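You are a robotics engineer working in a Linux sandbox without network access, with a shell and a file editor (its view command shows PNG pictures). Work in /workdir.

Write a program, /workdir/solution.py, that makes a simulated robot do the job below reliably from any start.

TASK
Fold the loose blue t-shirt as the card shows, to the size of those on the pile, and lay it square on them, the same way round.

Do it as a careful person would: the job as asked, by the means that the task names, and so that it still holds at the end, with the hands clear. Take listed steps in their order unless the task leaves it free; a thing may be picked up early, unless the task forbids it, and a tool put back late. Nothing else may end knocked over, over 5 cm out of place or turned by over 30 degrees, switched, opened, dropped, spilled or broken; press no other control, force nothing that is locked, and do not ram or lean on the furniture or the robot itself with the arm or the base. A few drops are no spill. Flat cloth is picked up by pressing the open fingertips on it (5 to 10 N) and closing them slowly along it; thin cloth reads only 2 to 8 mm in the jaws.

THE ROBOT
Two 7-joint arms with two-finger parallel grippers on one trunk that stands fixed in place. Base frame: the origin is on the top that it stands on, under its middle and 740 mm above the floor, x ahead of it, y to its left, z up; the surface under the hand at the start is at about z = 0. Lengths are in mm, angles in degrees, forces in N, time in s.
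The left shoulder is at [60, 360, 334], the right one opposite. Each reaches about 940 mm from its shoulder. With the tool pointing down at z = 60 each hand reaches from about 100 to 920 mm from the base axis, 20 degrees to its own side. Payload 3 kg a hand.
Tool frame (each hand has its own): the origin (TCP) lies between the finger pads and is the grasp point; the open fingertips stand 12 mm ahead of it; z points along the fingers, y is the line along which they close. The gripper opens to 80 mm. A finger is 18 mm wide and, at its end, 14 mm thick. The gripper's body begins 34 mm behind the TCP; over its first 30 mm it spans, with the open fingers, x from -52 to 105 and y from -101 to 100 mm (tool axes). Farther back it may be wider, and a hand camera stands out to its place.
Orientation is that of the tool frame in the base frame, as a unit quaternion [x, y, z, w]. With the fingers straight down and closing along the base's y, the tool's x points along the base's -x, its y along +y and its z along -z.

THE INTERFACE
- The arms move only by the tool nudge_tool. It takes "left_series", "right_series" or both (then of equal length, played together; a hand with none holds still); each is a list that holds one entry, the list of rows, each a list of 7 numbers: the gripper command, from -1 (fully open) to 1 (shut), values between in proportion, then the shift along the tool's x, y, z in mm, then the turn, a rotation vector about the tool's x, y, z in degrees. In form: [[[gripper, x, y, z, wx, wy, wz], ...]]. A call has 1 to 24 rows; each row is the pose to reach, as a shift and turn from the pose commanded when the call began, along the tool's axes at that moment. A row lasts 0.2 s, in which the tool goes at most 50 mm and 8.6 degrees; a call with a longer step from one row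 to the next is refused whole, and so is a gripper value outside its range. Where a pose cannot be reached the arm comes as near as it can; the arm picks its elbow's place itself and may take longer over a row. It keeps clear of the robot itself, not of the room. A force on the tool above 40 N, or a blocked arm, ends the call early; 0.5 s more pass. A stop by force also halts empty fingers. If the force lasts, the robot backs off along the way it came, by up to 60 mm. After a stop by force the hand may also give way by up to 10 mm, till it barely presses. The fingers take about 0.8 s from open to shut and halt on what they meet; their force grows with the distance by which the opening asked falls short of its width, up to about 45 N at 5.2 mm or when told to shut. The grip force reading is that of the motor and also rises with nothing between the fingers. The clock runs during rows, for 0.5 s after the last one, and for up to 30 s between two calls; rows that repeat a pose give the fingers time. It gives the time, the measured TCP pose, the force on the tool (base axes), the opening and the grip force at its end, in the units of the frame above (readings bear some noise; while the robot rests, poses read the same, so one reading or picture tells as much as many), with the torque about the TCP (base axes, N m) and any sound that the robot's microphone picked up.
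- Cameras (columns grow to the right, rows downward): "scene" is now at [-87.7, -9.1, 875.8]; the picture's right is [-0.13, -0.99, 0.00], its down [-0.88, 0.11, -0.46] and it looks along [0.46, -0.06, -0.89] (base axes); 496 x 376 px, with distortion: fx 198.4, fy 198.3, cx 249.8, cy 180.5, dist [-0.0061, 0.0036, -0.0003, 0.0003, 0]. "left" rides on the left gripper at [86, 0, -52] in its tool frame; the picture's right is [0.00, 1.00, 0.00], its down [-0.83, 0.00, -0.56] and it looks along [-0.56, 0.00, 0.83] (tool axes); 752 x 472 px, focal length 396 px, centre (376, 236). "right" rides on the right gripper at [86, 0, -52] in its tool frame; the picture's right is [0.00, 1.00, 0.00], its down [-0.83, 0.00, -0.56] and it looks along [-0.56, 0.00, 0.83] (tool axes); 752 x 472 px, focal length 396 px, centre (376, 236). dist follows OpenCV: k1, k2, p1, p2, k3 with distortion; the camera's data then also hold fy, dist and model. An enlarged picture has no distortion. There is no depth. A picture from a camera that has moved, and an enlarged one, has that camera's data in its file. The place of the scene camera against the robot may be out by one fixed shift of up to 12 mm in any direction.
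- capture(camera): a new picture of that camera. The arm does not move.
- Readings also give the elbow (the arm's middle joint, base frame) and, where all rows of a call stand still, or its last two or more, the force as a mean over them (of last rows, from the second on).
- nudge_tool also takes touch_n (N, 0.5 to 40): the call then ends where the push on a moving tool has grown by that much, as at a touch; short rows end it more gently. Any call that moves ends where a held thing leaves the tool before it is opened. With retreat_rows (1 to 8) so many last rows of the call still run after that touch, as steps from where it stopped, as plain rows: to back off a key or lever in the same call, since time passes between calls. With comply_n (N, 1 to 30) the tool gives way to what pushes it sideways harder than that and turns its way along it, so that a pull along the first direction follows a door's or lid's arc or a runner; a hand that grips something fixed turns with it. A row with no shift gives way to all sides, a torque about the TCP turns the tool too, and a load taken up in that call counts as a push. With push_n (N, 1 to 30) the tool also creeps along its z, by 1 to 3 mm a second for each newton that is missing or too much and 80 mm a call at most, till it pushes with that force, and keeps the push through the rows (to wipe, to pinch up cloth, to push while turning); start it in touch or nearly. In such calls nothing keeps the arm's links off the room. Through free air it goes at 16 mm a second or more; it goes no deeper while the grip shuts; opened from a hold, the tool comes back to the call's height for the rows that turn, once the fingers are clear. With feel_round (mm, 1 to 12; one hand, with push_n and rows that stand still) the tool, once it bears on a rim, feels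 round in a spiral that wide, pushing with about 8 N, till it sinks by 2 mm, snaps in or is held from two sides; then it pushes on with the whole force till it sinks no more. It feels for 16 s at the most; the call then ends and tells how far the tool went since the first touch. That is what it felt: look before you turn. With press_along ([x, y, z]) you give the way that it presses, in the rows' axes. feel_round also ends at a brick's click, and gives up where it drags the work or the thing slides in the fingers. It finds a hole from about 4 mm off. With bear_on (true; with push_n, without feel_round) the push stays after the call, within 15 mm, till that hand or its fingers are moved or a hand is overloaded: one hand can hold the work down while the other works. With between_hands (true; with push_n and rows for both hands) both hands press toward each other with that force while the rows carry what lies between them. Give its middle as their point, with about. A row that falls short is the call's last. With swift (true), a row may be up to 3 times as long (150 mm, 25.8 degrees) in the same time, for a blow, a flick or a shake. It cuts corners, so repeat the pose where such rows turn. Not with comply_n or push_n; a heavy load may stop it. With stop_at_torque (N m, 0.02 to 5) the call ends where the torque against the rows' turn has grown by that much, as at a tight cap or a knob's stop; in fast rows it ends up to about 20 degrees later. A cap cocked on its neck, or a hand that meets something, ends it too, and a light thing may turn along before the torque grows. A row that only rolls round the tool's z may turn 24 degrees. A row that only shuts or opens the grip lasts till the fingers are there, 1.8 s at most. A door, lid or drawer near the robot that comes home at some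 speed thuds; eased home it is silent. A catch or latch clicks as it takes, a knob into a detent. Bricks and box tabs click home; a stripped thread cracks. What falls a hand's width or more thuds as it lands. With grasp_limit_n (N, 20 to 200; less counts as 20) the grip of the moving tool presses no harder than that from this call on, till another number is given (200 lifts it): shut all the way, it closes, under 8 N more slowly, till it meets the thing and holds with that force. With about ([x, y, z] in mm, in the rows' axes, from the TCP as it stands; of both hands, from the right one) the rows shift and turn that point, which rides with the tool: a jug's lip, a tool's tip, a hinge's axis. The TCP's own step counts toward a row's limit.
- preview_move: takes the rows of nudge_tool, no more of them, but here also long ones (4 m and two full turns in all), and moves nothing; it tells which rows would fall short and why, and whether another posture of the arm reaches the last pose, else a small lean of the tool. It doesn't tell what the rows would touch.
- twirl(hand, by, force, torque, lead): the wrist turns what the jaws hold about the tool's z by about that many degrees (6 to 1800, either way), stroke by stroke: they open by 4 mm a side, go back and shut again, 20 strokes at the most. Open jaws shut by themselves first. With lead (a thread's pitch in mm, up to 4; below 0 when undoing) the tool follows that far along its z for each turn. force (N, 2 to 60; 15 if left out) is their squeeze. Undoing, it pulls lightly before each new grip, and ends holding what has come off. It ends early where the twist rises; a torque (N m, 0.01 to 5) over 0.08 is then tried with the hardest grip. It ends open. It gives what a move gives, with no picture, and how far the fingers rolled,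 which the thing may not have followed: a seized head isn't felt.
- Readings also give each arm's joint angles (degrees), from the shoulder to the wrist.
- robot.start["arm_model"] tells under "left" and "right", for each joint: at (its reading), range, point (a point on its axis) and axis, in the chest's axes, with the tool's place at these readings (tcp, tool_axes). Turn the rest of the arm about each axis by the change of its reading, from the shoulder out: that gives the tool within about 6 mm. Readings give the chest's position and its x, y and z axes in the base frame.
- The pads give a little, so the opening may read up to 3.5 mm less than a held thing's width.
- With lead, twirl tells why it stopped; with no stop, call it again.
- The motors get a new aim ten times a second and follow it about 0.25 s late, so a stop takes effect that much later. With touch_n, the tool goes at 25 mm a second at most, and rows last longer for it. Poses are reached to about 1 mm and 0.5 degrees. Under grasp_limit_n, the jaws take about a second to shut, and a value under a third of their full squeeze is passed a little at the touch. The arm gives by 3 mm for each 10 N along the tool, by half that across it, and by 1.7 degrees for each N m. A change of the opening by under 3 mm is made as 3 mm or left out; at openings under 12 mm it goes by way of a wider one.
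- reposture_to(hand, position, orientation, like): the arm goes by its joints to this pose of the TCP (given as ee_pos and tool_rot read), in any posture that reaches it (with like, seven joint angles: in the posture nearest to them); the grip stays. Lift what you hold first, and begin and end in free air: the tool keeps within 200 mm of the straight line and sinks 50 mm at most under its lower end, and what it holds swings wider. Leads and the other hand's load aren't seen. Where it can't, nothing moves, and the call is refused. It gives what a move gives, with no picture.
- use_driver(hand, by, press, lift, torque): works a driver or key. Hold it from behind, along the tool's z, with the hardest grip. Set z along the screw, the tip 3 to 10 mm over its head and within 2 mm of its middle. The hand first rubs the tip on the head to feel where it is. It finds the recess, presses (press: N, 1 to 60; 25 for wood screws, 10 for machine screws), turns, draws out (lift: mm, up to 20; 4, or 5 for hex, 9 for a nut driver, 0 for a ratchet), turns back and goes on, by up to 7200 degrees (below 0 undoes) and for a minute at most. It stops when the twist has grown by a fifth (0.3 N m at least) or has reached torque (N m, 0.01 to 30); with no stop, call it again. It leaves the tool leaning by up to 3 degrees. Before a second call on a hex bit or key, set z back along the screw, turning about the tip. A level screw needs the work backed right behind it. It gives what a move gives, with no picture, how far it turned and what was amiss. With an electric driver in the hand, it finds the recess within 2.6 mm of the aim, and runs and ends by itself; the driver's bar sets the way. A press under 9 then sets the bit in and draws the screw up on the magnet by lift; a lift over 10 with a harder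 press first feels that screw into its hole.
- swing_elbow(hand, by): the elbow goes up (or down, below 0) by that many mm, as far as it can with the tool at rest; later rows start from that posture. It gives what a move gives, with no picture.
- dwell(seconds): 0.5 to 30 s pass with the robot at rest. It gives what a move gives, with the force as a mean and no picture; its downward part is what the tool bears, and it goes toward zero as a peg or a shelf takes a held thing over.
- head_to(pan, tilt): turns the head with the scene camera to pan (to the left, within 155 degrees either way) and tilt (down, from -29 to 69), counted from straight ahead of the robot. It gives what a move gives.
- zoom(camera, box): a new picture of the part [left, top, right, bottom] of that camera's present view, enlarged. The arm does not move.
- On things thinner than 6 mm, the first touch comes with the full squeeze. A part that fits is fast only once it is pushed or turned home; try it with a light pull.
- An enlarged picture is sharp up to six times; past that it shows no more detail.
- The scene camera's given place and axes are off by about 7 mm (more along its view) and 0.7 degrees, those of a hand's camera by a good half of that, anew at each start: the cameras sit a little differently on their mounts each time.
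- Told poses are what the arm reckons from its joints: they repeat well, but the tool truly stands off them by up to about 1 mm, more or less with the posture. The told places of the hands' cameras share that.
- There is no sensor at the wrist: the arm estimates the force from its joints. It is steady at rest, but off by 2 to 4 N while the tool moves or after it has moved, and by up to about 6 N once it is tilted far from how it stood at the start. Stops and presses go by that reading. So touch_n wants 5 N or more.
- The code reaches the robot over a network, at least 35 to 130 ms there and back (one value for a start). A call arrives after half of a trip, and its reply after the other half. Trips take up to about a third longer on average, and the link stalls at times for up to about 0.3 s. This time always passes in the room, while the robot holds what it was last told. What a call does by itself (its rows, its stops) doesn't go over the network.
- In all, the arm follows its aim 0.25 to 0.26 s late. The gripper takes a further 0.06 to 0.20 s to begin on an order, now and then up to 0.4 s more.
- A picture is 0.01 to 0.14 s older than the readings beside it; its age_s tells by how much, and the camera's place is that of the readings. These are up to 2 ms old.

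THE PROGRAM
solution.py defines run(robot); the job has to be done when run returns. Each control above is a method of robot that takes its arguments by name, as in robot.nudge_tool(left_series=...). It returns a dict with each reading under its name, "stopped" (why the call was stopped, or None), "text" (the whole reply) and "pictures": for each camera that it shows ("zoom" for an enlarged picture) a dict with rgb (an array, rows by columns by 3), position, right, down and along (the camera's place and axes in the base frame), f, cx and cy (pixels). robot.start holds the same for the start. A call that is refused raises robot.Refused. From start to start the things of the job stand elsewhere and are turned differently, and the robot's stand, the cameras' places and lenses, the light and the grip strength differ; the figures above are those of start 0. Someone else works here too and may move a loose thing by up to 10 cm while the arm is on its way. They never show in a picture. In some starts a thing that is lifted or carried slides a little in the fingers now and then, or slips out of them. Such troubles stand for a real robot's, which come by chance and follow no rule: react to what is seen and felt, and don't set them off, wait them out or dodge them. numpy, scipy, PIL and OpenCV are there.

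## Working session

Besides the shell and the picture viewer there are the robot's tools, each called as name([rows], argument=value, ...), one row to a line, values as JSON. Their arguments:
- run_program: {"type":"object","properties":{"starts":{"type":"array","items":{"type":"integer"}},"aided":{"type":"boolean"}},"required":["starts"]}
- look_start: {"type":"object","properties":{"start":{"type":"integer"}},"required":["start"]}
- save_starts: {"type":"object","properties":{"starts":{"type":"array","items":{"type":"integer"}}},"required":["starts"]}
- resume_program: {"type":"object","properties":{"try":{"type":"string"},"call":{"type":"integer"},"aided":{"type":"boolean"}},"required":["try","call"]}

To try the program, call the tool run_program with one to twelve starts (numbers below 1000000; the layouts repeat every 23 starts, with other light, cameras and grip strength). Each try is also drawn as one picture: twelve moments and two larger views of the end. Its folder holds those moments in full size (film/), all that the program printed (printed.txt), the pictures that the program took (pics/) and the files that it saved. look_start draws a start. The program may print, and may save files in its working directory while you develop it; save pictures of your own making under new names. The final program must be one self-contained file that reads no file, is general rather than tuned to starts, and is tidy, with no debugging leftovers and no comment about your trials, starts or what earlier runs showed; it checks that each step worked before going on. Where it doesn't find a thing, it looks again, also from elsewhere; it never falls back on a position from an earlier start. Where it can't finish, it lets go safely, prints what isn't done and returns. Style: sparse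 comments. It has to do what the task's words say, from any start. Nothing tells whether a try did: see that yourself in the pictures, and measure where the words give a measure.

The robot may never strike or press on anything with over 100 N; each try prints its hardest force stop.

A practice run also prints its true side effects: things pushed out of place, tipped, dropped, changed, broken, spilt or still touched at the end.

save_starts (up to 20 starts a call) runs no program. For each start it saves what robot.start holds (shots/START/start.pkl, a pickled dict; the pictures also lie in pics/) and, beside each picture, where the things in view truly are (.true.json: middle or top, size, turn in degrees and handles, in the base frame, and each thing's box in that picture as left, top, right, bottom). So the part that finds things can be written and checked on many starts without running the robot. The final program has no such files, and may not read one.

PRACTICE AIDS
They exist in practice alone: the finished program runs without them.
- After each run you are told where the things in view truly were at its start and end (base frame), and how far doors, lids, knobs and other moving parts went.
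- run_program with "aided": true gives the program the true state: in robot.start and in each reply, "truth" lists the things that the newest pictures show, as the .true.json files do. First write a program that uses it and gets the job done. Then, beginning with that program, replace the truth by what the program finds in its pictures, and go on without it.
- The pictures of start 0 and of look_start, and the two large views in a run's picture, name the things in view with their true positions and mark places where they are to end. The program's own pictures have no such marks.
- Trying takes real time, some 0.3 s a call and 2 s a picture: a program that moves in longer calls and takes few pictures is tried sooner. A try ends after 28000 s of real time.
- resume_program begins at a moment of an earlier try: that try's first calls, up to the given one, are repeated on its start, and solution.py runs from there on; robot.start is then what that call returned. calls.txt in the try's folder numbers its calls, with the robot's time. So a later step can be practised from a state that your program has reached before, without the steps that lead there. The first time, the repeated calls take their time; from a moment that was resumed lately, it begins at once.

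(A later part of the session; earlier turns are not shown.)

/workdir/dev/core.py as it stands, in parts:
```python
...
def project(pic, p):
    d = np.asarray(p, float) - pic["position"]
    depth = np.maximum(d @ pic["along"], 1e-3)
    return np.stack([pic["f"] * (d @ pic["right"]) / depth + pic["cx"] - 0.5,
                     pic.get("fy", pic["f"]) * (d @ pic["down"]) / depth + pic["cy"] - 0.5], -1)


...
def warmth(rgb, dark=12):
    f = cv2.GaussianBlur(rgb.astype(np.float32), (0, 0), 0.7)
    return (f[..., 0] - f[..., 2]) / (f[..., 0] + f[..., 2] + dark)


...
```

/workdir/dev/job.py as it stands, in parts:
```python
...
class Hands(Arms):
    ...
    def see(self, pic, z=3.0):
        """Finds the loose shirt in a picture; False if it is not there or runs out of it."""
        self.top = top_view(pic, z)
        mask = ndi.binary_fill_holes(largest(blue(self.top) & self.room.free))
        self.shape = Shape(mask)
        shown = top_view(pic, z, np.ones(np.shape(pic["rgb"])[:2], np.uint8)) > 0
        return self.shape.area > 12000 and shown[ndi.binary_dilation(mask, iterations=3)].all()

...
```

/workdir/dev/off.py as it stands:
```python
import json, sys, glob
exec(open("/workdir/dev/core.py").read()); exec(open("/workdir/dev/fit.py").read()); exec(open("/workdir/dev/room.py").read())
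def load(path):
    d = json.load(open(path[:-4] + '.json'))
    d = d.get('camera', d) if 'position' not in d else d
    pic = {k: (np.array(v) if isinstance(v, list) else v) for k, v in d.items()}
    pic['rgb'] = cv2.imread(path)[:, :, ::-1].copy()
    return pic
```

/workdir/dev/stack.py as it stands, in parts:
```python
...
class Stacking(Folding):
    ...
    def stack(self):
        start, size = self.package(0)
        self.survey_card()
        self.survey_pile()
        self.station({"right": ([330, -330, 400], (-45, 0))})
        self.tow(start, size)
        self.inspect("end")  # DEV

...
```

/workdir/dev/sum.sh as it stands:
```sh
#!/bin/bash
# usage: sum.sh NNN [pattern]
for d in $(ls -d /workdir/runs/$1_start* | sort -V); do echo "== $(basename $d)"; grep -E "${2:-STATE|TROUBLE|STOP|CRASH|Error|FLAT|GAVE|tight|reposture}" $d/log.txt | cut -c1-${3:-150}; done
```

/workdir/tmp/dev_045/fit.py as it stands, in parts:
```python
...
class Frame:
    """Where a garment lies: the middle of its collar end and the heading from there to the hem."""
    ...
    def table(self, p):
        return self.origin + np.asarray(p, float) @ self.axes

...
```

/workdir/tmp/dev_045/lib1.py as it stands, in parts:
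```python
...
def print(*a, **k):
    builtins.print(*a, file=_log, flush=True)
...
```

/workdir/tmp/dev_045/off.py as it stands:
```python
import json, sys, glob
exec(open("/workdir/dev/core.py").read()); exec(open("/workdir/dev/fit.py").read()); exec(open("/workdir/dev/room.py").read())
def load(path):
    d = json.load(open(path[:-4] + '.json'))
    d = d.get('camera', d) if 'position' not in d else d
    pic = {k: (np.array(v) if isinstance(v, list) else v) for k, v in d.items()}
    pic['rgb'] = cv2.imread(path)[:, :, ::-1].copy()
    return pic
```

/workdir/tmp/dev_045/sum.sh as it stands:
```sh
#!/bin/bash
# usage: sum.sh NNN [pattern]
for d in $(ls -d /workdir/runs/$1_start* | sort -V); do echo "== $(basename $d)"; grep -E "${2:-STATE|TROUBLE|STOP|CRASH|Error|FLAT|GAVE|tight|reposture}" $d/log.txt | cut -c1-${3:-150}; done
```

View /workdir/tmp/m.png

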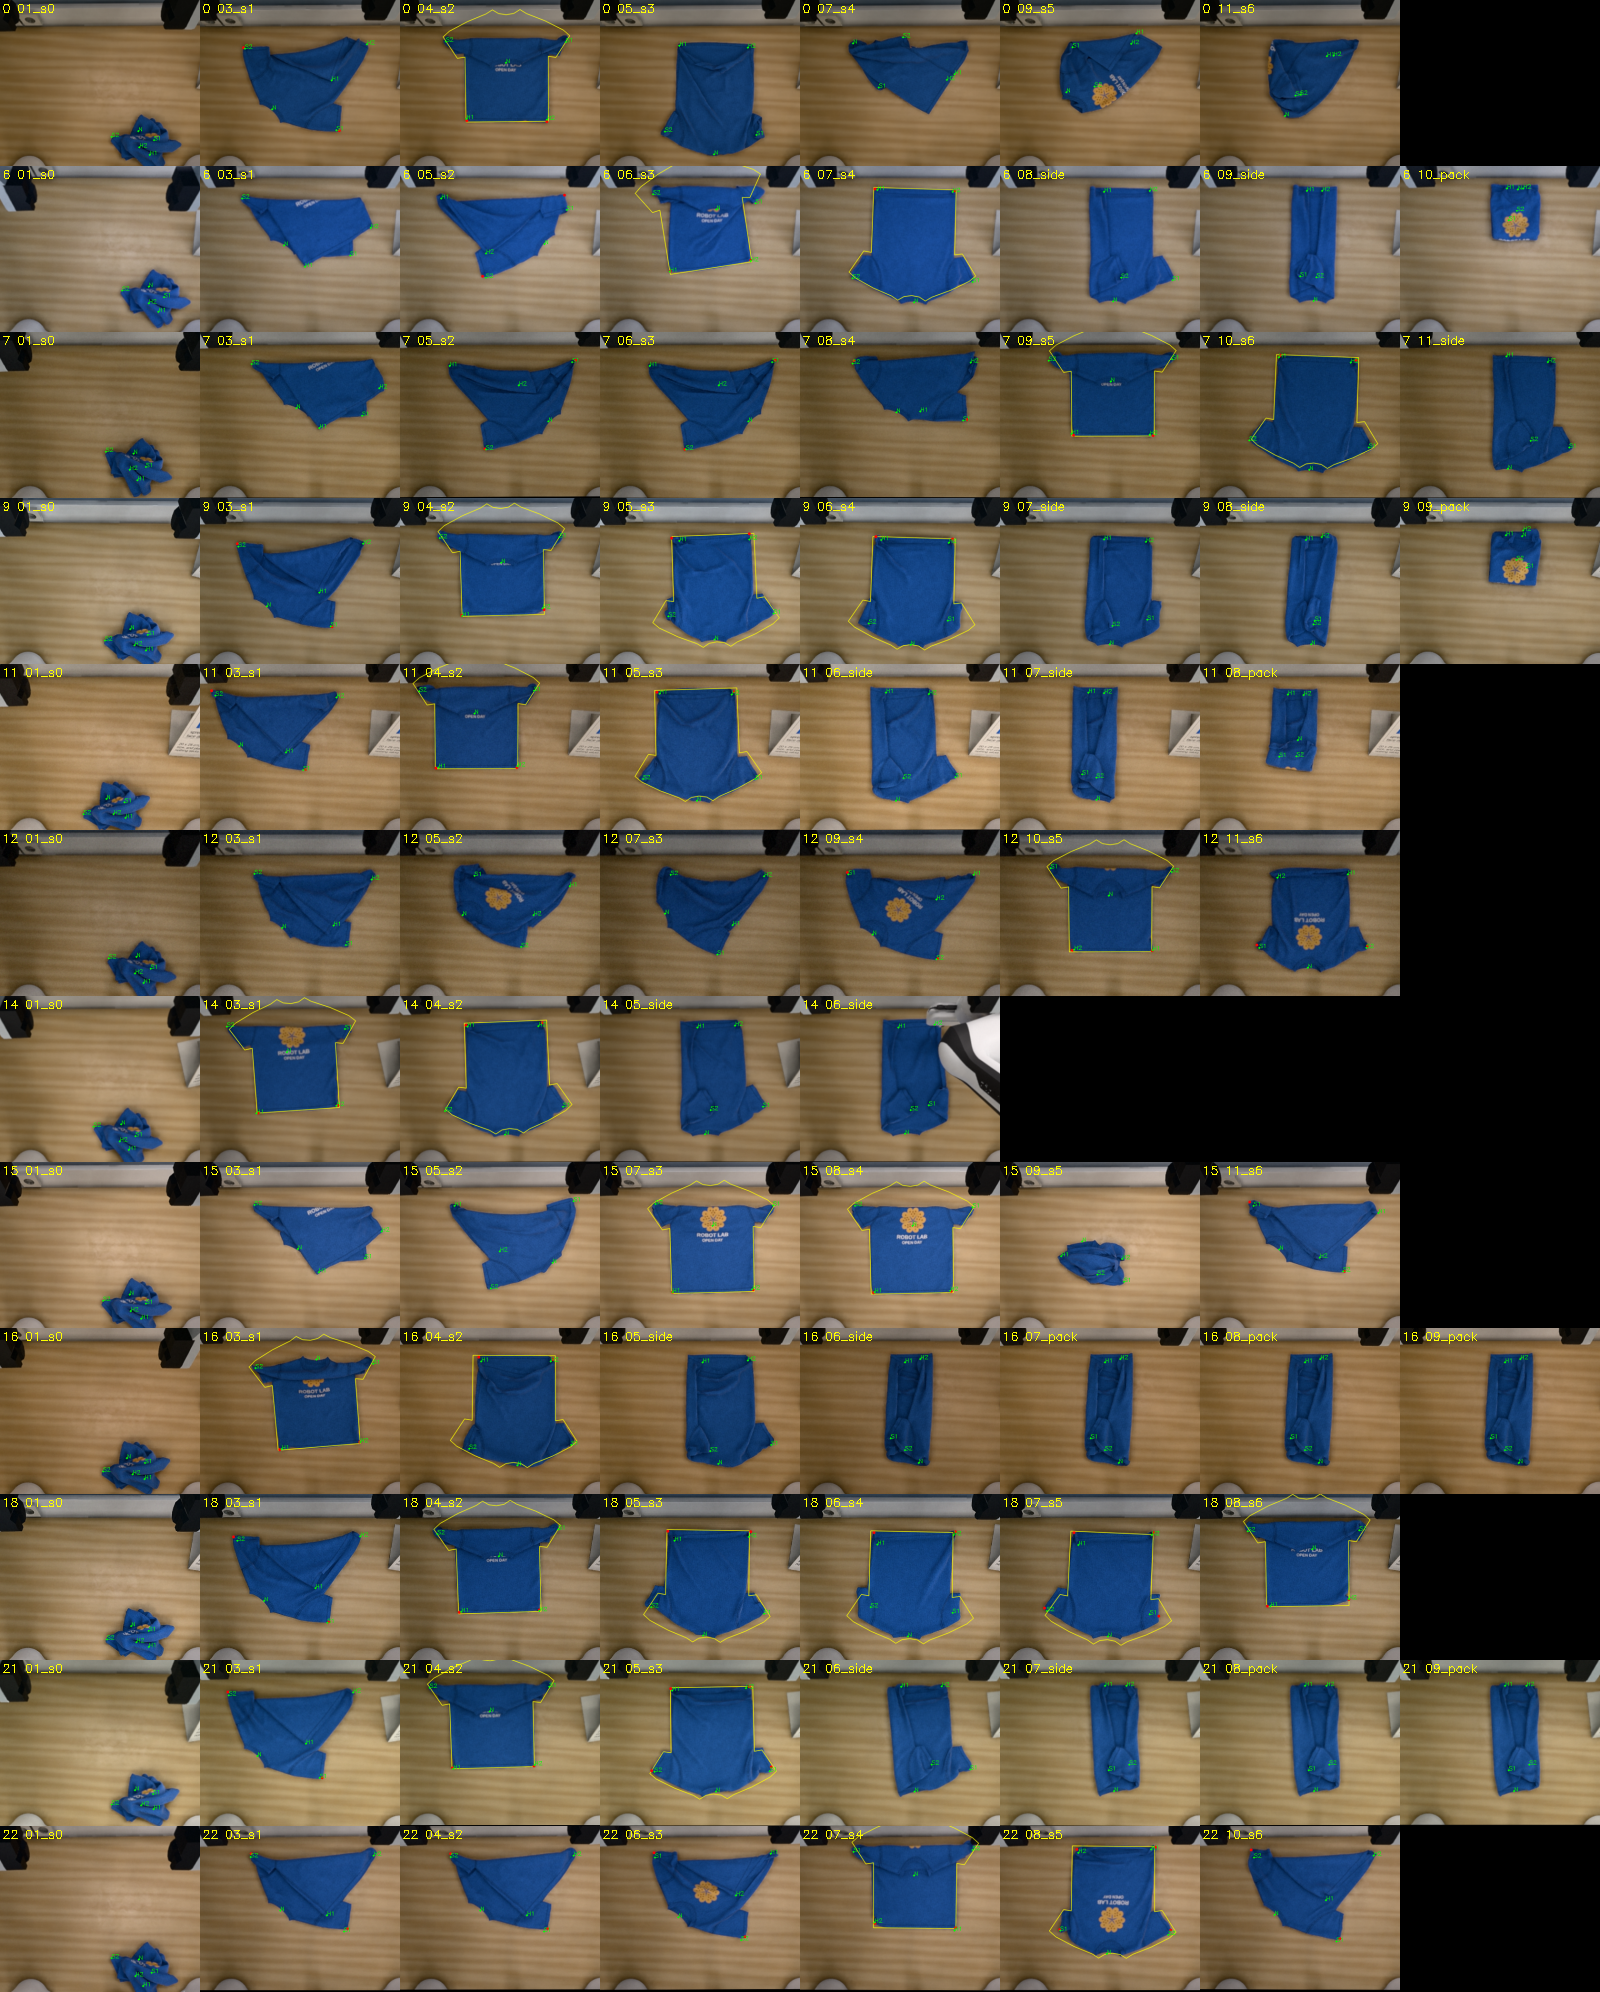

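```bash
cd /workdir; f(){ awk -v a=$2 -v b=$3 '$1>=a && $1<=b' runs/$1/trace.txt | sed -E 's/ w[0-9]+ n/ n/; s/ g[0-9.]+ F\[[^]]*\]//g; s/, /,/g; s/\.0//g' | cut -c1-230; }; f 052_start18 87 117; grep -A12 "^HEM" runs/052_start18/log.txt | head -12 | cut -c1-200; f 052_start7 206 234;  grep -A12 "^HEM" runs/052_start7/log.txt | head -10 | cut -c1-200; python dev/big.py 4 100 720 -300 330 0.62 3 runs/052_start0/k05_s3.pkl runs/052_start9/k05_s3.pkl runs/052_start18/k05_s3.pkl runs/052_start12/k11_s6.pkl runs/052_start7/k10_s6.pkl runs/052_start11/k05_s3.pkl runs/052_start16/k04_s2.pkl runs/052_start21/k05_s3.pkl
```

```text
93.8 n24 {} l [292.9,221.7,100.2] e[-0,0,0,0,-0,0] q[94,-22,-84,166,-3,40,-135] w39.9 | r [303.2,-92.5,100.5] e[1,-0,0,-0,0,0] q[108,0,-61,163,0,17,-89] w39.9
95.4 n2 {} l [282.4,213.1,37.6] e[-1,-0,-0,0,0,0] q[131,-25,-121,165,-5,26,-136] w39.9 | r [294.5,-90.2,35.3] e[1,-0,0,-0,-0,-0] q[89,19,-28,157,54,10,-128] w39.9
97.2 n3 {'touch_n': 16} l [283.2,213.4,17.2] e[0,-0,2,-0,-0,0] q[139,-28,-130,164,-9,22,-134] w39.9 | r [294.4,-90,14.6] e[1,0,2,-0,-0,-0] q[83,23,-20,154,63,8,-135] w39.9
98 n1 {'touch_n': 12} l [283.4,213.5,16.9] e[0,0,1,-0,0,1] q[139,-28,-130,164,-9,22,-134] w39.9
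98.8 n1 {'touch_n': 12} r [294,-90.4,14.2] e[0,-0,1,-0,-0,-1] q[82,23,-19,154,64,8,-136] w40.3
100.2 n2 {} l [283.5,212.6,16.9] e[0,-1,1,-0,-0,0] q[139,-28,-130,164,-9,22,-134] w2.6 | r [294.3,-88.9,14.3] e[1,1,2,-0,0,-0] q[83,23,-20,154,62,9,-135] w4.6
101.3 n3 {} l [282.7,212.9,69.9] e[-0,-1,-0,-0,-0,0] q[114,-20,-101,167,0,32,-137] w2.6 | r [293.1,-90.4,69.7] e[-0,-0,-0,-0,0,0] q[101,10,-44,161,32,14,-111] w4.6
105.8 n19 {} l [329.4,152.9,399.7] e[-1,-0,-0,0,-0,0] q[57,-42,-16,145,-11,76,-42] w2.6 | r [330,-154.2,401.1] e[0,-1,1,0,0,-0] q[79,-49,-32,144,-24,80,-30] w4.6
108.3 n10 {} l [130.3,152.7,489.6] e[0,-1,-0,0,0,0] q[63,-61,4,143,4,99,-24] w2.6 | r [129.8,-154.5,490] e[-0,-1,0,-0,0,-0] q[82,-62,-5,143,-5,99,-11] w4.6
113.1 n21 {} l [601.4,150.8,24.3] e[-1,-3,0,-0,0,-0] q[15,36,9,126,33,1,-51] w2.6 | r [602.4,-150.3,24.7] e[0,3,1,-0,0,1] q[39,37,-12,121,68,12,-76] w4.6
114.5 n3 {} l [600.7,153.6,67.7] e[-1,0,-1,-0,0,-0] q[21,29,4,129,34,6,-50] w25.4 | r [601.5,-154.1,68.1] e[-0,-1,-1,0,-0,-0] q[43,31,-18,125,60,14,-68] w25.4
116.7 n8 {} l [421.1,153.8,379.8] e[-1,0,-0,-0,0,0] q[30,-35,-1,150,4,47,-13] w79.9 | r [422,-154.1,378.9] e[0,-1,-1,0,0,-0] q[53,-38,-23,150,-15,48,1] w79.9
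HEM [[292.3, -103.1], [282.3, 231.9]]
  take left [293.2, 221.6] [-153.3, 30.0] 9.96
  take right [302.6, -92.2] [136.7, 0.0] 15.76
  fine left [-2.0, -8.0] [-10.2, -8.2]
  take left [283.1, 213.5] [-153.3, 30.0] 7.81
  fine right [-6.0, -2.0] [-9.0, 2.1]
  take right [293.6, -90.1] [136.7, 0.0] 14.01
  pinch 100.2 {'left': ([283.5, 212.6, 16.9], 2.6, 10.0), 'right': ([294.3, -88.9, 14.3], 4.6, 4.8)}
  span 306.76
  hem -0.88 [1.6, 5.7, 9.3] [48.3, 43.2]
  hem 31.11 [43.0, 104.7, 167.3] [-156.1, -89.1]
  hem 149.4 [6.5, 24.2, 72.4] [-15.8, 43.6]
210.7 n21 {} l [357.4,161.3,100.2] e[0,-0,0,-0,0,0] q[43,0,-9,162,18,20,-118] w40 | r [353.9,-151.7,100.4] e[0,-0,0,0,0,0] q[41,0,-5,163,0,17,-99] w39.6
212.2 n2 {} l [351,162.9,36.8] e[0,-0,0,0,-0,0] q[38,14,0,157,49,16,-146] w40 | r [347,-135,34.9] e[0,0,0,0,0,0] q[41,15,-1,160,4,5,-100] w39.6
213.6 n3 {'touch_n': 16} l [350.9,163.2,15.8] e[0,0,1,0,-0,0] q[35,19,3,155,55,13,-152] w39.6 | r [347.8,-135,14.4] e[1,0,2,0,0,-0] q[39,20,0,159,4,1,-100] w39.6
215 n2 {} l [351.8,162.5,15.8] e[1,-1,1,-0,-0,0] q[35,19,4,155,56,13,-152] w2.9 | r [347.8,-134.1,14.5] e[1,1,2,0,0,-0] q[39,20,0,159,4,1,-100] w2.5
216.2 n3 {} l [350.7,163.1,69.6] e[-0,-0,-0,0,-0,0] q[39,6,-4,160,39,20,-137] w2.9 | r [346.1,-135.5,69.8] e[-1,-0,-0,0,0,-0] q[41,7,-2,162,2,11,-98] w2.5
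220 n16 {} l [329.9,150.5,399.8] e[-0,-0,-0,-0,0,0] q[37,-40,1,145,1,74,-53] w2.9 | r [329.8,-150.1,399.9] e[-0,1,-0,0,0,0] q[40,-40,-2,145,-1,74,-51] w2.5
222.3 n9 {} l [176.1,150.2,489.7] e[0,-1,-0,-0,0,0] q[42,-59,10,141,9,97,-42] w2.9 | r [175.7,-150.1,490.7] e[-0,1,1,0,0,0] q[45,-58,9,141,8,97,-40] w2.5
227.1 n21 {} l [648,150.6,24.4] e[0,-0,0,-0,-0,-0] q[9,40,11,119,6,5,-30] w2.9 | r [648.1,-150.3,24.4] e[0,0,0,0,0,-0] q[10,40,10,119,10,5,-33] w2.5
228.7 n3 {} l [647.9,151.2,69.2] e[-0,0,0,-0,0,0] q[8,34,11,122,6,8,-29] w25.9 | r [648.1,-150.7,69] e[0,0,0,-0,0,-0] q[10,34,10,122,10,9,-32] w25.6
231.6 n8 {} l [469.4,150.7,379.8] e[1,-0,-0,-0,0,0] q[9,-27,16,143,17,46,-26] w79.9 | r [467.9,-150.8,379.8] e[-0,-0,-0,0,0,0] q[14,-27,11,144,14,46,-23] w79.9
HEM [[343.1, -162.2], [346.3, 172.0]]
  take left [356.9, 161.3] [-135.6, 6.0] 16.31
  take right [353.7, -151.7] [134.4, 0.0] 15.27
  fine left [-2.0, 4.0] [-6.1, 1.8]
  take left [350.8, 163.1] [-135.6, 12.0] 16.8
  fine right [-2.0, 6.0] [-6.9, 16.4]
  take right [346.8, -135.2] [134.4, 0.0] 16.97
  pinch 215.0 {'left': ([351.8, 162.5, 15.8], 2.9, 4.2), 'right': ([347.8, -134.1, 14.5], 2.5, 5.1)}
  span 301.41
  hem -2.09 [3.7, 7.3, 16.6] [61.4, 44.1]
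```

View /workdir/tmp/m.png

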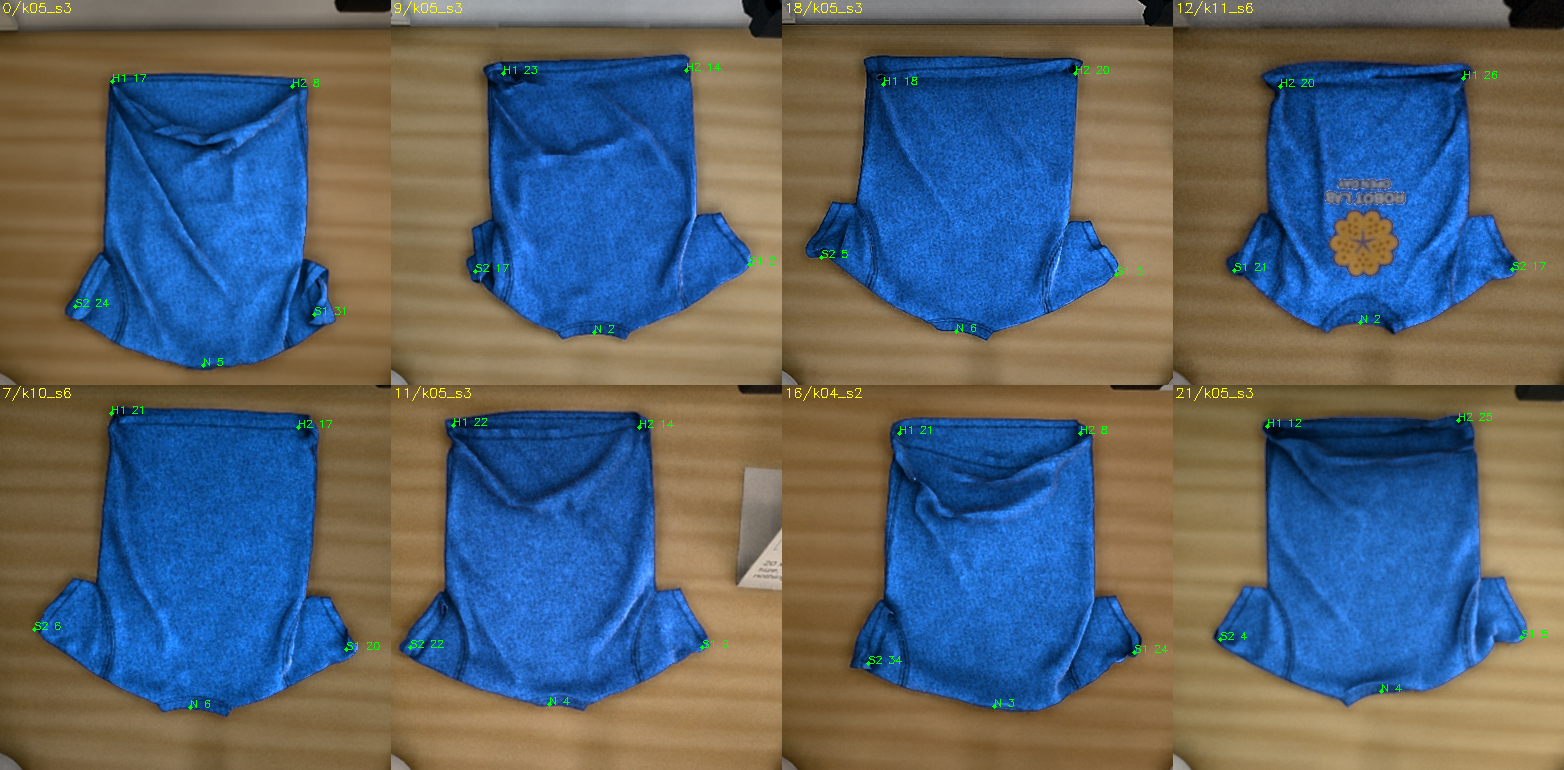

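```bash
cd /workdir; Z=1 python dev/ends.py 3 end $(ls -d runs/048_start* | sort -V) runs/052_start6 runs/052_start7 runs/052_start9; dev/sum.sh 048 "END|PACK|TOW" 170 | grep -v ==
```

```text
PACK [218.9, 244.5] 0.92
TOW [590.8, -4.6] -6.01 [218.9, 244.5] [-87.9, -88.5] [126.4, -689.4] 711.28
240.6 END [[-89, -114], [-29, 134], [130, 84], [108, -137]] top 101.0 [([181.0, -579.0, 52.0], 19.0)]
PACK [234.3, 247.5] 0.91
TOW [596.8, 0.7] -4.35 [234.3, 247.5] [-100.3, -92.2] [70.5, -650.7] 810.47
319.0 END [[-113, 119], [92, 140], [109, -88], [-101, -120]] top 113.0 [([196.0, -602.0, 52.0], -25.0)]
PACK [232.0, 254.0] 0.82
TOW [553.0, -22.0] 0.0 [232.0, 254.0] [-94.7, -95.7] [28.7, -656.7] 734.03
246.8 END [[-87, 121], [124, 111], [109, -133], [-96, -131]] top 106.0 [([145.0, -583.0, 52.0], -13.0)]
PACK [242.0, 254.0] 0.74
TOW [603.0, 7.0] 0.0 [242.0, 254.0] [-91.3, -111.9] [72.0, -720.9] 829.74
246.5 END [[-114, 114], [75, 128], [94, -102], [-100, -132]] top 111.0 [([178.0, -621.0, 52.0], 4.0)]
PACK [255.9, 239.9] 0.89
TOW [588.0, -16.7] 5.12 [255.9, 239.9] [-95.7, -97.3] [102.1, -694.2] 703.95
247.8 END [[-102, -114], [-58, 119], [137, 70], [119, -130]] top 104.0 [([164.0, -570.0, 52.0], 18.0)]
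PACK [244.5, 241.9] 0.8
TOW [598.0, 34.8] -1.97 [244.5, 241.9] [-101.7, -96.4] [28.7, -643.7] 845.7
249.8 END [[-104, 115], [122, 116], [112, -107], [-101, -133]] top 102.0 [([156.0, -581.0, 52.0], -21.0)]
PACK [264.3, 238.6] 0.88
PACK [238.3, 238.0] 0.75
TOW [602.1, -25.8] 5.51 [238.3, 238.0] [-91.7, -94.7] [25.7, -694.6] 763.15
254.2 END [[-91, -122], [-90, 59], [150, 94], [107, -134]] top 116.0 [([99.0, -588.0, 52.0], 10.0)]
PACK [223.5, 241.7] 0.95
TOW [597.1, -12.7] -1.17 [223.5, 241.7] [-96.4, -87.2] [104.6, -827.4] 836.91
242.8 END [[-104, -108], [-54, 116], [128, 88], [100, -141]] top 105.0 [([155.0, -708.0, 52.0], 19.0)]
PACK [219.2, 241.9] 0.93
TOW [600.0, 1.5] 1.75 [219.2, 241.9] [-82.6, -101.5] [59.9, -665.7] 792.69
241.1 END [[-109, 110], [100, 125], [107, -105], [-83, -131]] top 104.0 [([167.0, -591.0, 52.0], -3.0)]
```

View /workdir/tmp/m.png

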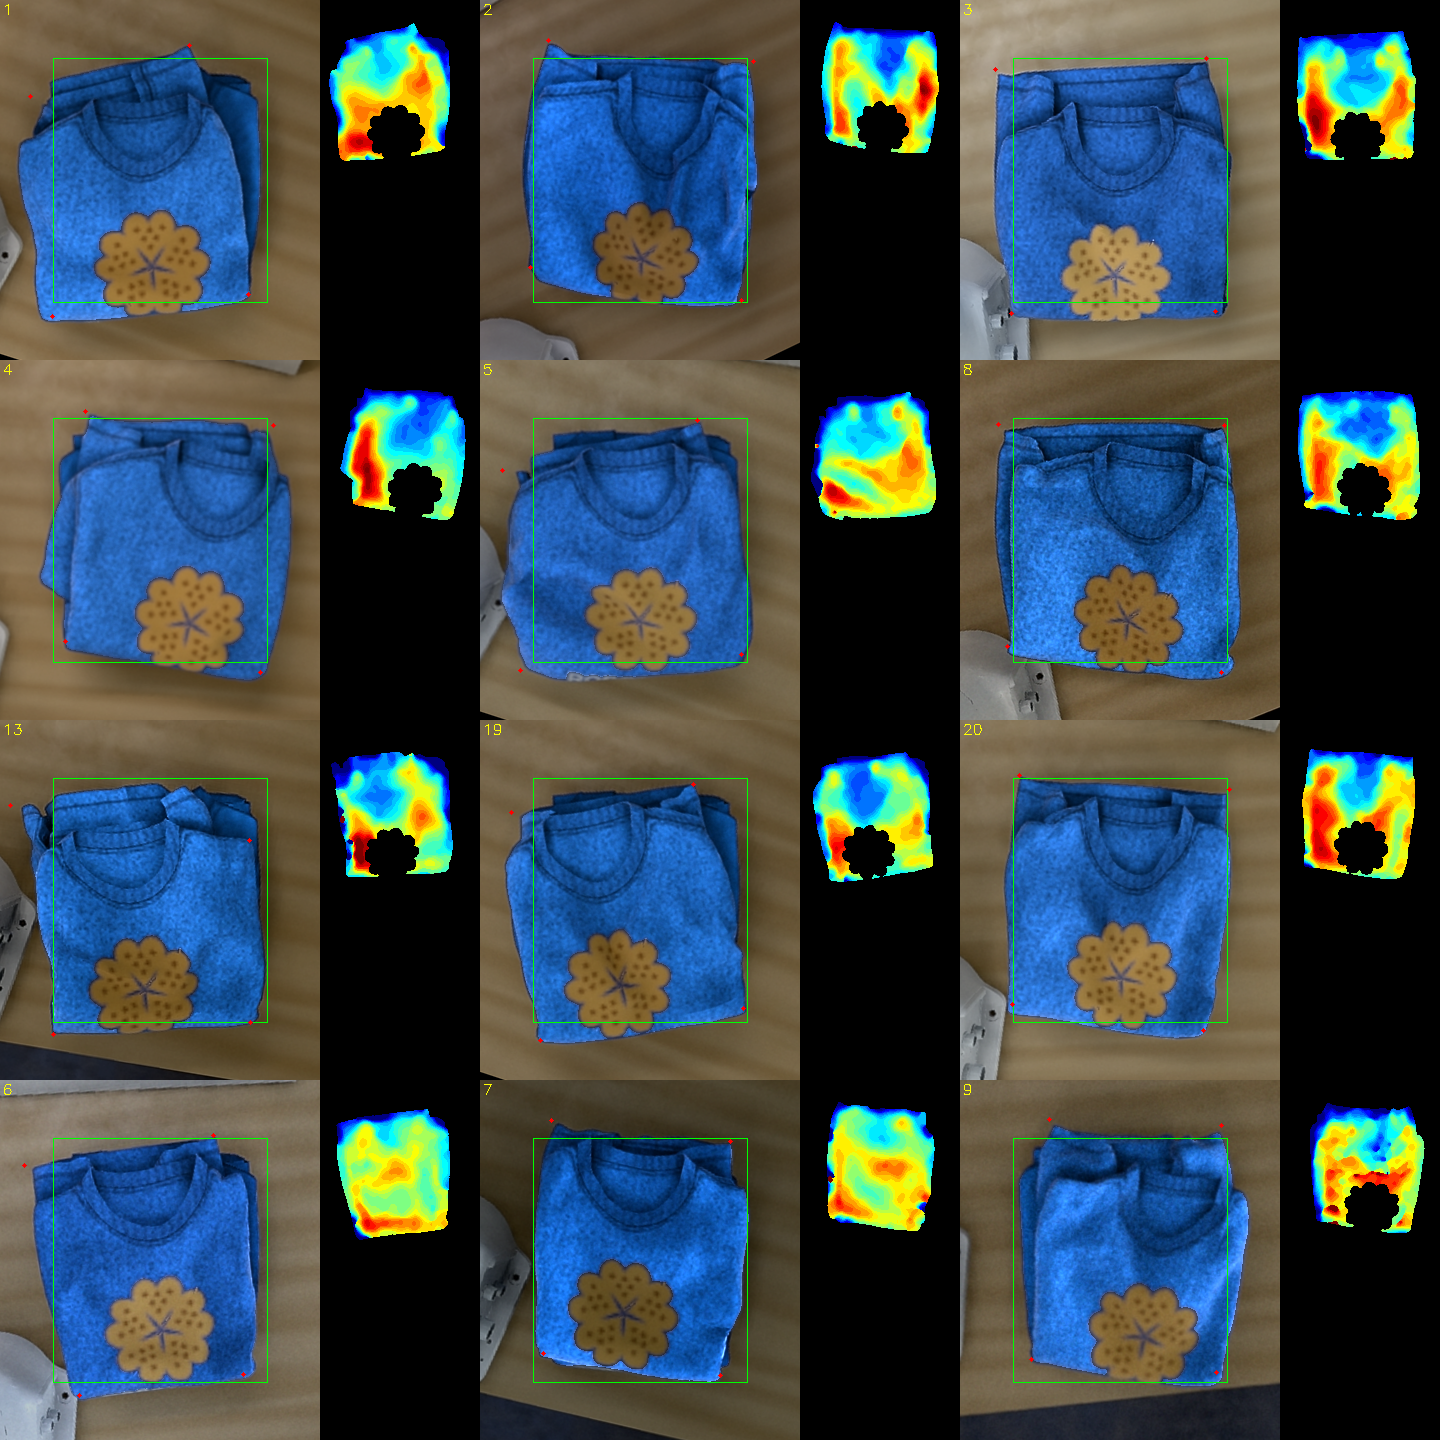

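```bash
cd /workdir; f(){ awk -v a=$2 -v b=$3 '$1>=a && $1<=b' runs/$1/trace.txt | sed -E 's/ w[0-9]+ n/ n/; s/ g[0-9.]+ F\[[^]]*\]//g; s/, /,/g; s/\.0//g' | cut -c1-200; }; f 052_start14 108 130; grep SHORT runs/052_start14/log.txt | head -3 | cut -c1-420; echo; f 052_start11 165 186; grep SHORT runs/052_start11/log.txt | head -2 | cut -c1-420; echo; f 052_start22 57 63; python - <<E
import pickle
s=pickle.load(open('shots/0/start.pkl','rb'))
m=s['arm_model']['left']
print(m)
E
```

```text
108.4 n8 {} l [469.2,130.2,379.6] e[-1,0,-0,-0,0,0] q[22,-16,7,129,2,67,26] w79.9 | r [305.7,-130.7,379.5] e[-0,-1,-0,-0,0,0] q[52,-41,-8,149,-5,72,49] w79.9
110.7 n8 {} l [440.3,69.7,619.8] e[0,-0,-0,-0,0,-0] q[23,11,8,60,16,132,40] w79.9 | r [360.1,-420.7,430] e[0,-1,0,-0,-0,-0] q[36,-58,-32,143,-27,90,18] w79.9
113.4 n8 {} r [603.2,-127.5,399.4] e[0,1,-1,0,-0,-0] q[57,6,-36,102,4,73,22] w79.9 | l [325.3,176.5,300.3] e[-0,0,0,0,-0,0] q[25,-40,10,160,7,60,27] w79.9
116.3 n12 {} l [321,-204.3,99.7] e[-1,0,-0,0,-0,0] q[44,34,22,110,-19,40,76] w36.2
117.4 n2 {} l [324.8,-197.5,35.4] e[-0,-1,0,0,-0,0] q[46,41,18,110,-22,33,77] w36.2
118.9 n3 {'touch_n': 16} l [325.7,-197.2,15.1] e[1,-0,2,0,-0,0] q[47,43,17,109,-22,32,78] w36.2
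120.2 n2 {} l [326,-197.5,15] e[1,-1,2,0,-0,0] q[47,43,17,109,-22,32,78] w3.2
122.4 n8 {} r [658.2,-89.8,100.3] e[-0,-0,0,0,0,0] q[49,40,-27,102,25,44,10] w35.9
123.5 n2 {} r [666.4,-81.6,36.3] e[0,0,1,-0,-0,0] q[48,47,-24,101,28,32,10] w35.9
125 n3 {'touch_n': 16} r [666.4,-81.5,15.7] e[0,0,2,-0,0,0] q[47,50,-23,100,28,30,9] w35.9
126.3 n2 {} r [666.8,-81.1,15.9] e[1,1,2,0,0,-0] q[47,50,-23,100,28,30,10] w3.5
128.3 n16 {} l [327.3,-81.5,107.9] e[-5,-193,80,0,0,0] q[34,19,23,134,-15,30,68] w3.2 | r [666.3,-56.9,36.7] e[-1,-34,9,-0,-6,-0] q[50,49,-24,98,27,33,13] w3.5
129.2 n3 {} l [327.5,-80.6,114.3] e[0,1,-44,-0,0,0] q[34,18,24,134,-14,30,68] w40.2 | r [666.8,-56.7,62] e[0,0,-25,-0,-0,0] q[51,46,-26,100,27,35,12] w39.7
128.3 SHORT left [327.3, -81.5, 107.9, -1.3, 0.1, 0.0] aim [332.3, 111.4, 28.0, -1.3, 0.0, 0.0] [34.3, 18.6, 23.2, 133.9, -14.9, 29.6, 68.1] left hand out of reach, approached as far as the arm can: row 7 (row 7: the arm would meet the other arm; short by 25.0 mm and 0.0 degrees) / left joints allow a turn about the tool's z of: [70.0, -60.0] / right joints allow a turn about the tool's z of: [0.0, -270.0]
128.3 SHORT right [666.3, -56.9, 36.7, -1.4, 6.0, -0.3] aim [667.6, -23.2, 28.0, -1.3, 12.0, 0.0] [49.6, 48.7, -24.2, 98.5, 26.6, 33.3, 13.1] left hand out of reach, approached as far as the arm can: row 7 (row 7: the arm would meet the other arm; short by 25.0 mm and 0.0 degrees) / left joints allow a turn about the tool's z of: [70.0, -60.0] / right joints allow a turn about the tool's z of: [0.0, -270.0]
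129.2 SHORT left [327.5, -80.6, 114.3, -1.3, 0.1, 0.0] aim [327.3, -81.5, 157.9, -1.3, 0.1, 0.0] [33.9, 17.6, 23.7, 134.2, -14.1, 30.3, 67.5] left hand out of reach, approached as far as the arm can: row 2 (row 2: the arm would meet the other arm; short by 19.0 mm and 0.0 degrees) / left joints allow a turn about the tool's z of: [310.0, -60.0] / right joints allow a turn about the tool's z of: [20.0, -270.0]

165.3 n9 {} l [320.5,142,380.2] e[-0,-0,0,-0,0,-0] q[11,-40,22,144,17,79,23] w79.9 | r [469.4,-130.5,379.5] e[-1,-0,-0,0,0,-0] q[62,-18,-30,128,-9,68,38] w79.9
167.5 n8 {} l [440,70.3,620.2] e[0,0,0,-0,0,-0] q[10,11,24,60,14,131,42] w79.9 | r [359.1,-420.9,429.7] e[-1,-1,-0,-0,-0,0] q[39,-60,-33,143,-28,92,20] w79.9
168.7 repost left [440.2,70,619.7] q[17,11,16,60,15,131,41]
170.8 repost right [360.4,-419.3,430.3] q[-10,-47,-1,145,-1,82,-10]
176 n22 {} l [293.2,172.6,100] e[-0,-0,0,-0,0,0] q[70,-5,-41,165,46,37,-148] w40.1 | r [265.7,6.9,100.2] e[1,-0,0,0,-0,-0] q[73,9,-17,149,67,35,-138] w39.8
177.3 n2 {} l [250.2,156.6,39.3] e[-0,0,-0,0,0,0] q[75,11,-33,164,78,37,-169] w40.1 | r [210.7,20,39.6] e[-1,0,-0,-0,-0,-0] q[75,18,-9,147,87,30,-150] w39.8
178.8 n3 {'touch_n': 16} l [250.6,156.3,19.3] e[0,0,2,-0,0,1] q[74,17,-31,161,84,39,-175] w39.6 | r [211,20.1,18.1] e[-0,0,0,0,-0,0] q[74,23,-8,145,91,30,-154] w39.8
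180.3 n2 {} l [251.2,155.3,19.3] e[1,-1,2,-0,-0,0] q[74,17,-31,161,83,39,-174] w5.3 | r [211.2,20.3,18.4] e[-0,0,1,0,0,-0] q[74,23,-8,145,91,30,-155] w2.4
185.2 n16 {} l [405.1,153,96] e[-217,4,64,-43,1,0] q[111,28,-76,152,84,42,-127] w4.8 | r [411.8,15.8,100] e[-244,5,68,40,-12,-0] q[35,18,14,141,40,10,-74] w2.2
185.2 SHORT left [405.1, 153.0, 96.0, -89.6, 19.5, 0.0] aim [622.3, 148.8, 32.0, -46.1, 18.0, 0.0] [110.9, 27.6, -76.0, 152.4, 84.5, 41.7, -126.9] left hand out of reach, approached as far as the arm can: row 8 (row 8: the arm would meet the other arm; short by 14.0 mm and 4.0 degrees) / left joints allow a turn about the tool's z of: [80.0, -240.0] / right joints allow a turn about the tool's z of: [110.0, -210.0]
185.2 SHORT right [411.8, 15.8, 100.0, 83.9, 18.2, -0.3] aim [655.9, 11.0, 32.0, 43.9, 30.0, 0.0] [35.4, 17.5, 14.0, 140.6, 39.7, 9.6, -74.2] left hand out of reach, approached as far as the arm can: row 8 (row 8: the arm would meet the other arm; short by 14.0 mm and 4.0 degrees) / left joints allow a turn about the tool's z of: [80.0, -240.0] / right joints allow a turn about the tool's z of: [110.0, -210.0]

61.5 n14 {} l [656,255.9,99.8] e[-0,-0,-0,0,0,-0] q[5,27,5,123,11,20,-39] w39.6 | r [356.7,-127.6,99.8] e[-0,-1,-0,-0,-0,-0] q[35,2,3,160,0,18,76] w40
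62.9 n2 {} l [655.2,251.7,49.5] e[1,1,12,0,0,-0] q[5,34,6,121,11,14,-39] w39.6 | r [351,-125.7,46.6] e[1,-1,11,-0,-0,-0] q[36,13,2,159,-2,8,78] w40
{'at': [34.64, 14.76, 3.9, 104.57, -1.16, 60.8, 38.88], 'range': [[-164.0, 164.0], [-99.0, 99.0], [-164.0, 164.0], [6.0, 174.0], [-164.0, 164.0], [-33.0, 179.0], [-209.0, 119.0]], 'point': [[60.0, 360.0, 0.0], [60.0, 360.0, 0.0], [126.2, 314.2, 305.6], [188.5, 264.4, 284.6], [481.4, 29.7, 168.7], [481.4, 29.7, 168.7], [549.7, -25.5, 61.6]], 'axis': [[0.0, 0.0, -1.0], [0.5683, 0.8228, 0.0], [-0.2096, 0.1448, -0.967], [0.6211, 0.7835, -0.0173], [-0.6782, 0.5484, 0.4892], [0.629, 0.7774, 0.0004], [0.001, -0.0012, 1.0]], 'slides': [False, False, False, False, False, False, False], 'tcp': [549.6, -25.4, -38.4], 'tool_axes': [[-1.0, 0.0016, 0.001], [0.0016, 1.0, 0.0012], [-0.001, 0.0012, -1.0]]}
```

```bash
cd /workdir; python - <<E
import pickle,cv2,numpy as np
ims=[pickle.load(open(f'runs/052_start{k}/k01_s0.pkl','rb'))['pic']['rgb'][:200,:,::-1] for k in (22,0,6,11)]
cv2.imwrite('tmp/m.png',np.vstack([np.hstack(ims[:2]),np.hstack(ims[2:])]))
E
```

```text
(no output)
```

View /workdir/tmp/m.png

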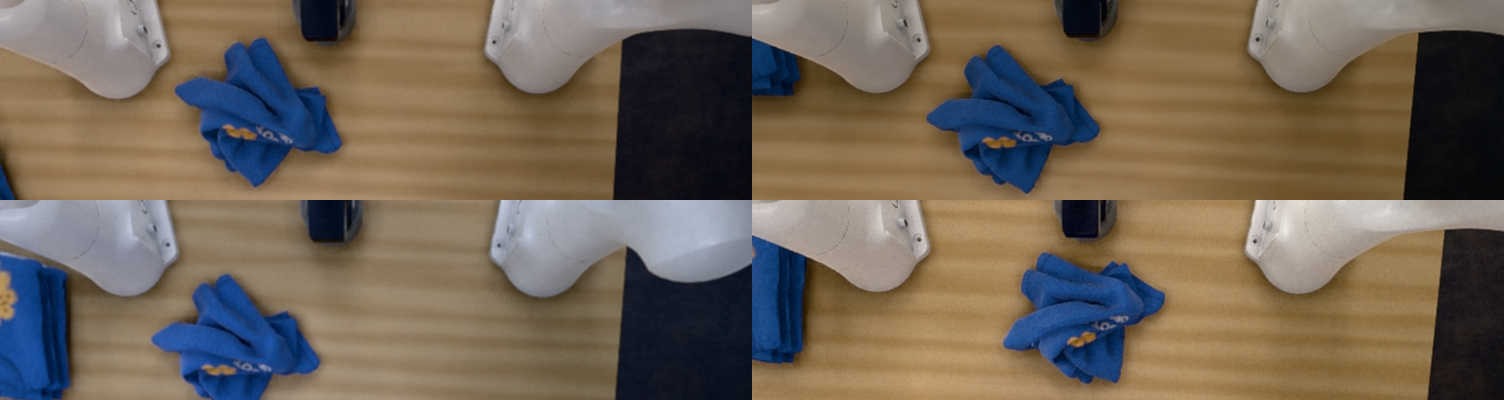

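```bash
cd /workdir; python - <<E
import pickle,cv2,numpy as np,json,glob
ims=[cv2.resize(pickle.load(open(f'runs/052_start{k}/k03_s1.pkl','rb'))['pic']['rgb'][310:,150:650,::-1][::-1,::-1],None,fx=1.5,fy=1.5) for k in (22,0,6,11)]
cv2.imwrite('tmp/m.png',np.vstack([np.hstack(ims[:2]),np.hstack(ims[2:])]))
for k in range(23):
    for f in glob.glob(f'shots/{k}/pics/*scene*.true.json'):
        d=json.load(open(f)); 
        L=d if isinstance(d,list) else d.get('things',d)
        if k in (0,22): print(k,[(t['name'],t.get('centre') or t.get('top')) for t in L])
E
ls runs/052_start22/film | head -20; grep -n "62\.\|61\." runs/052_start22/calls.txt | head -5 | cut -c1-300
```

```text
0 [('blue t-shirt', [185.0, -132.0, 26.0]), ('folding card', [467.0, -567.0, 133.0]), ('folded blue t-shirt', [20.0, -588.0, 10.0])]
22 [('blue t-shirt', [166.0, -121.0, 26.0]), ('folded blue t-shirt', [258.0, -662.0, 52.0]), ('folding card', [612.0, -715.0, 133.0]), ('folded blue t-shirt', [270.0, -656.0, 31.0]), ('folded blue t-shirt', [264.0, -652.0, 10.0])]
00_0s.png
01_20s.png
02_37s.png
03_56s.png
04_69s.png
05_88s.png
06_98s.png
07_120s.png
08_138s.png
09_169s.png
10_193s.png
11_228s.png
33:33 61.5 s nudge_tool
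34:34 61.5 s capture
35:35 61.6 s capture
36:36 62.9 s nudge_tool
87:87 162.3 s nudge_tool
```

View /workdir/tmp/m.png

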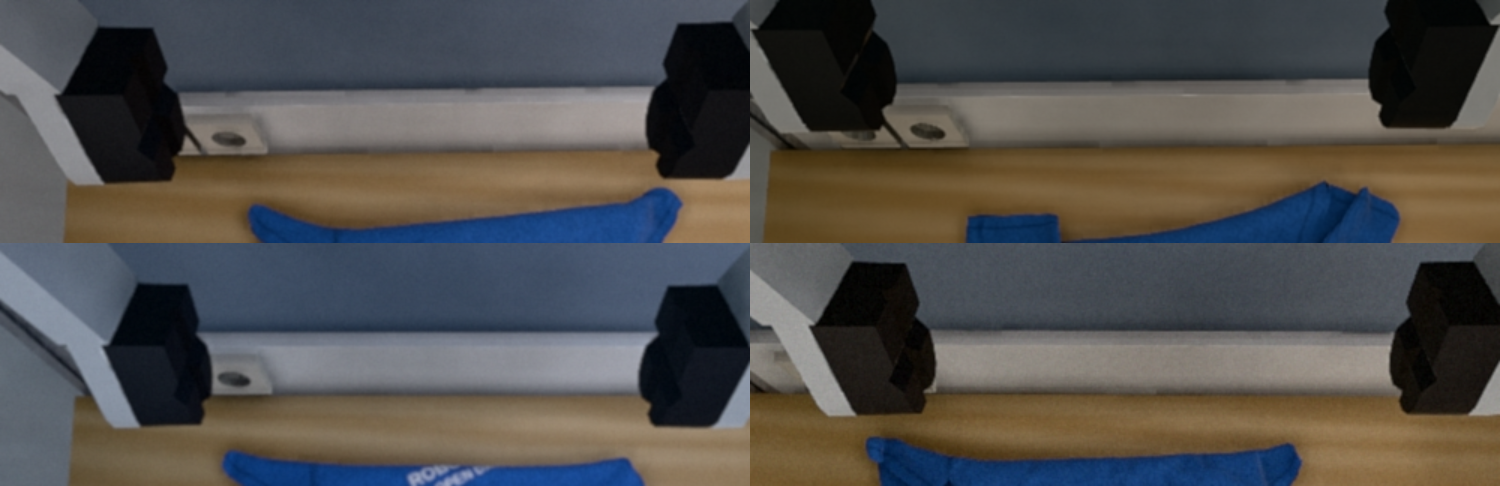

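```bash
cd /workdir; cat dev/off.py; cat > tmp/t28.py <<'E'
import sys; exec(open('/workdir/dev/off.py').read()); exec(open('/workdir/dev/see.py').read()); import pickle, os, glob
ims=[]
for f in ['048_start1','048_start4','048_start13','048_start19','052_start6','052_start9']:
    d=pickle.load(open(f'runs/{f}/end.pkl','rb')); P=Frame(*d['pile'][:2]); H=d['pile'][2]; pics=d['pics']
    g=np.arange(170,-170,-2.0); xy=P.table(np.stack(np.meshgrid(g[10:-10],g),-1))
    def view(pic,z): return cv2.remap(cv2.GaussianBlur(np.asarray(pic['rgb']).astype(np.float32),(0,0),1.2),project(pic,np.dstack([xy,np.full(xy.shape[:2],z)])).astype(np.float32),None,cv2.INTER_LINEAR)
    im=view(pics[0],H+12); p0=view(pickle.load(open(f'runs/{f}/pile.pkl','rb'))['pics'][0],H)
    b=warmth(im)<-0.3; b0=warmth(p0)<-0.3
    print(f,'loose',np.median(im[b],0),np.median(im[b]/im[b][:,2:],0).round(3),'pile',np.median(p0[b0],0),np.median(p0[b0]/p0[b0][:,2:],0).round(3))
    row=[]
    for a,m in ((im,b),(p0,b0)):
        r=cv2.GaussianBlur(a,(0,0),1); v=(r[...,0]/r[...,2]); v2=(r[...,1]/r[...,2])
        c=cv2.applyColorMap(np.clip((v-0.05)*255/0.25,0,255).astype(np.uint8),cv2.COLORMAP_JET); c[~m]=0; row.append(c)
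    c=cv2.applyColorMap(np.clip(((im[...,1]-im[...,0])/(im[...,2]-im[...,0]+1e-3)-0.3)*255/0.3,0,255).astype(np.uint8),cv2.COLORMAP_JET); c[~b]=0; row.append(c)
    ims.append(np.vstack([np.clip(im[:,:,::-1]*1.5,0,255).astype(np.uint8)]+row))
cv2.imwrite('tmp/m.png',cv2.resize(np.hstack(ims),None,fx=1.4,fy=1.4))
E
python tmp/t28.py
```

```text
import json, sys, glob
exec(open("/workdir/dev/core.py").read()); exec(open("/workdir/dev/fit.py").read()); exec(open("/workdir/dev/room.py").read())
def load(path):
    d = json.load(open(path[:-4] + '.json'))
    d = d.get('camera', d) if 'position' not in d else d
    pic = {k: (np.array(v) if isinstance(v, list) else v) for k, v in d.items()}
    pic['rgb'] = cv2.imread(path)[:, :, ::-1].copy()
    return pic
048_start1 loose [ 22.3368   64.82376 119.32184] [0.186 0.54  1.   ] pile [ 15.390836  64.00827  119.70586 ] [0.127 0.531 1.   ]
048_start4 loose [ 29.026478  72.96023  131.597   ] [0.217 0.551 1.   ] pile [ 19.566559  66.70977  123.118286] [0.157 0.539 1.   ]
048_start13 loose [ 15.065372  55.84713  105.31879 ] [0.142 0.529 1.   ] pile [ 11.983869  59.447857 111.88442 ] [0.106 0.528 1.   ]
048_start19 loose [ 17.527702  62.625698 118.06387 ] [0.147 0.529 1.   ] pile [ 15.493538  71.69789  134.78189 ] [0.114 0.529 1.   ]
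052_start6 loose [ 24.486757  78.03126  158.10635 ] [0.153 0.49  1.   ] pile [ 15.937546  72.29681  149.04271 ] [0.106 0.481 1.   ]
052_start9 loose [ 17.237514  60.124172 116.493866] [0.146 0.515 1.   ] pile [ 13.546229  65.70089  127.22393 ] [0.106 0.513 1.   ]
```

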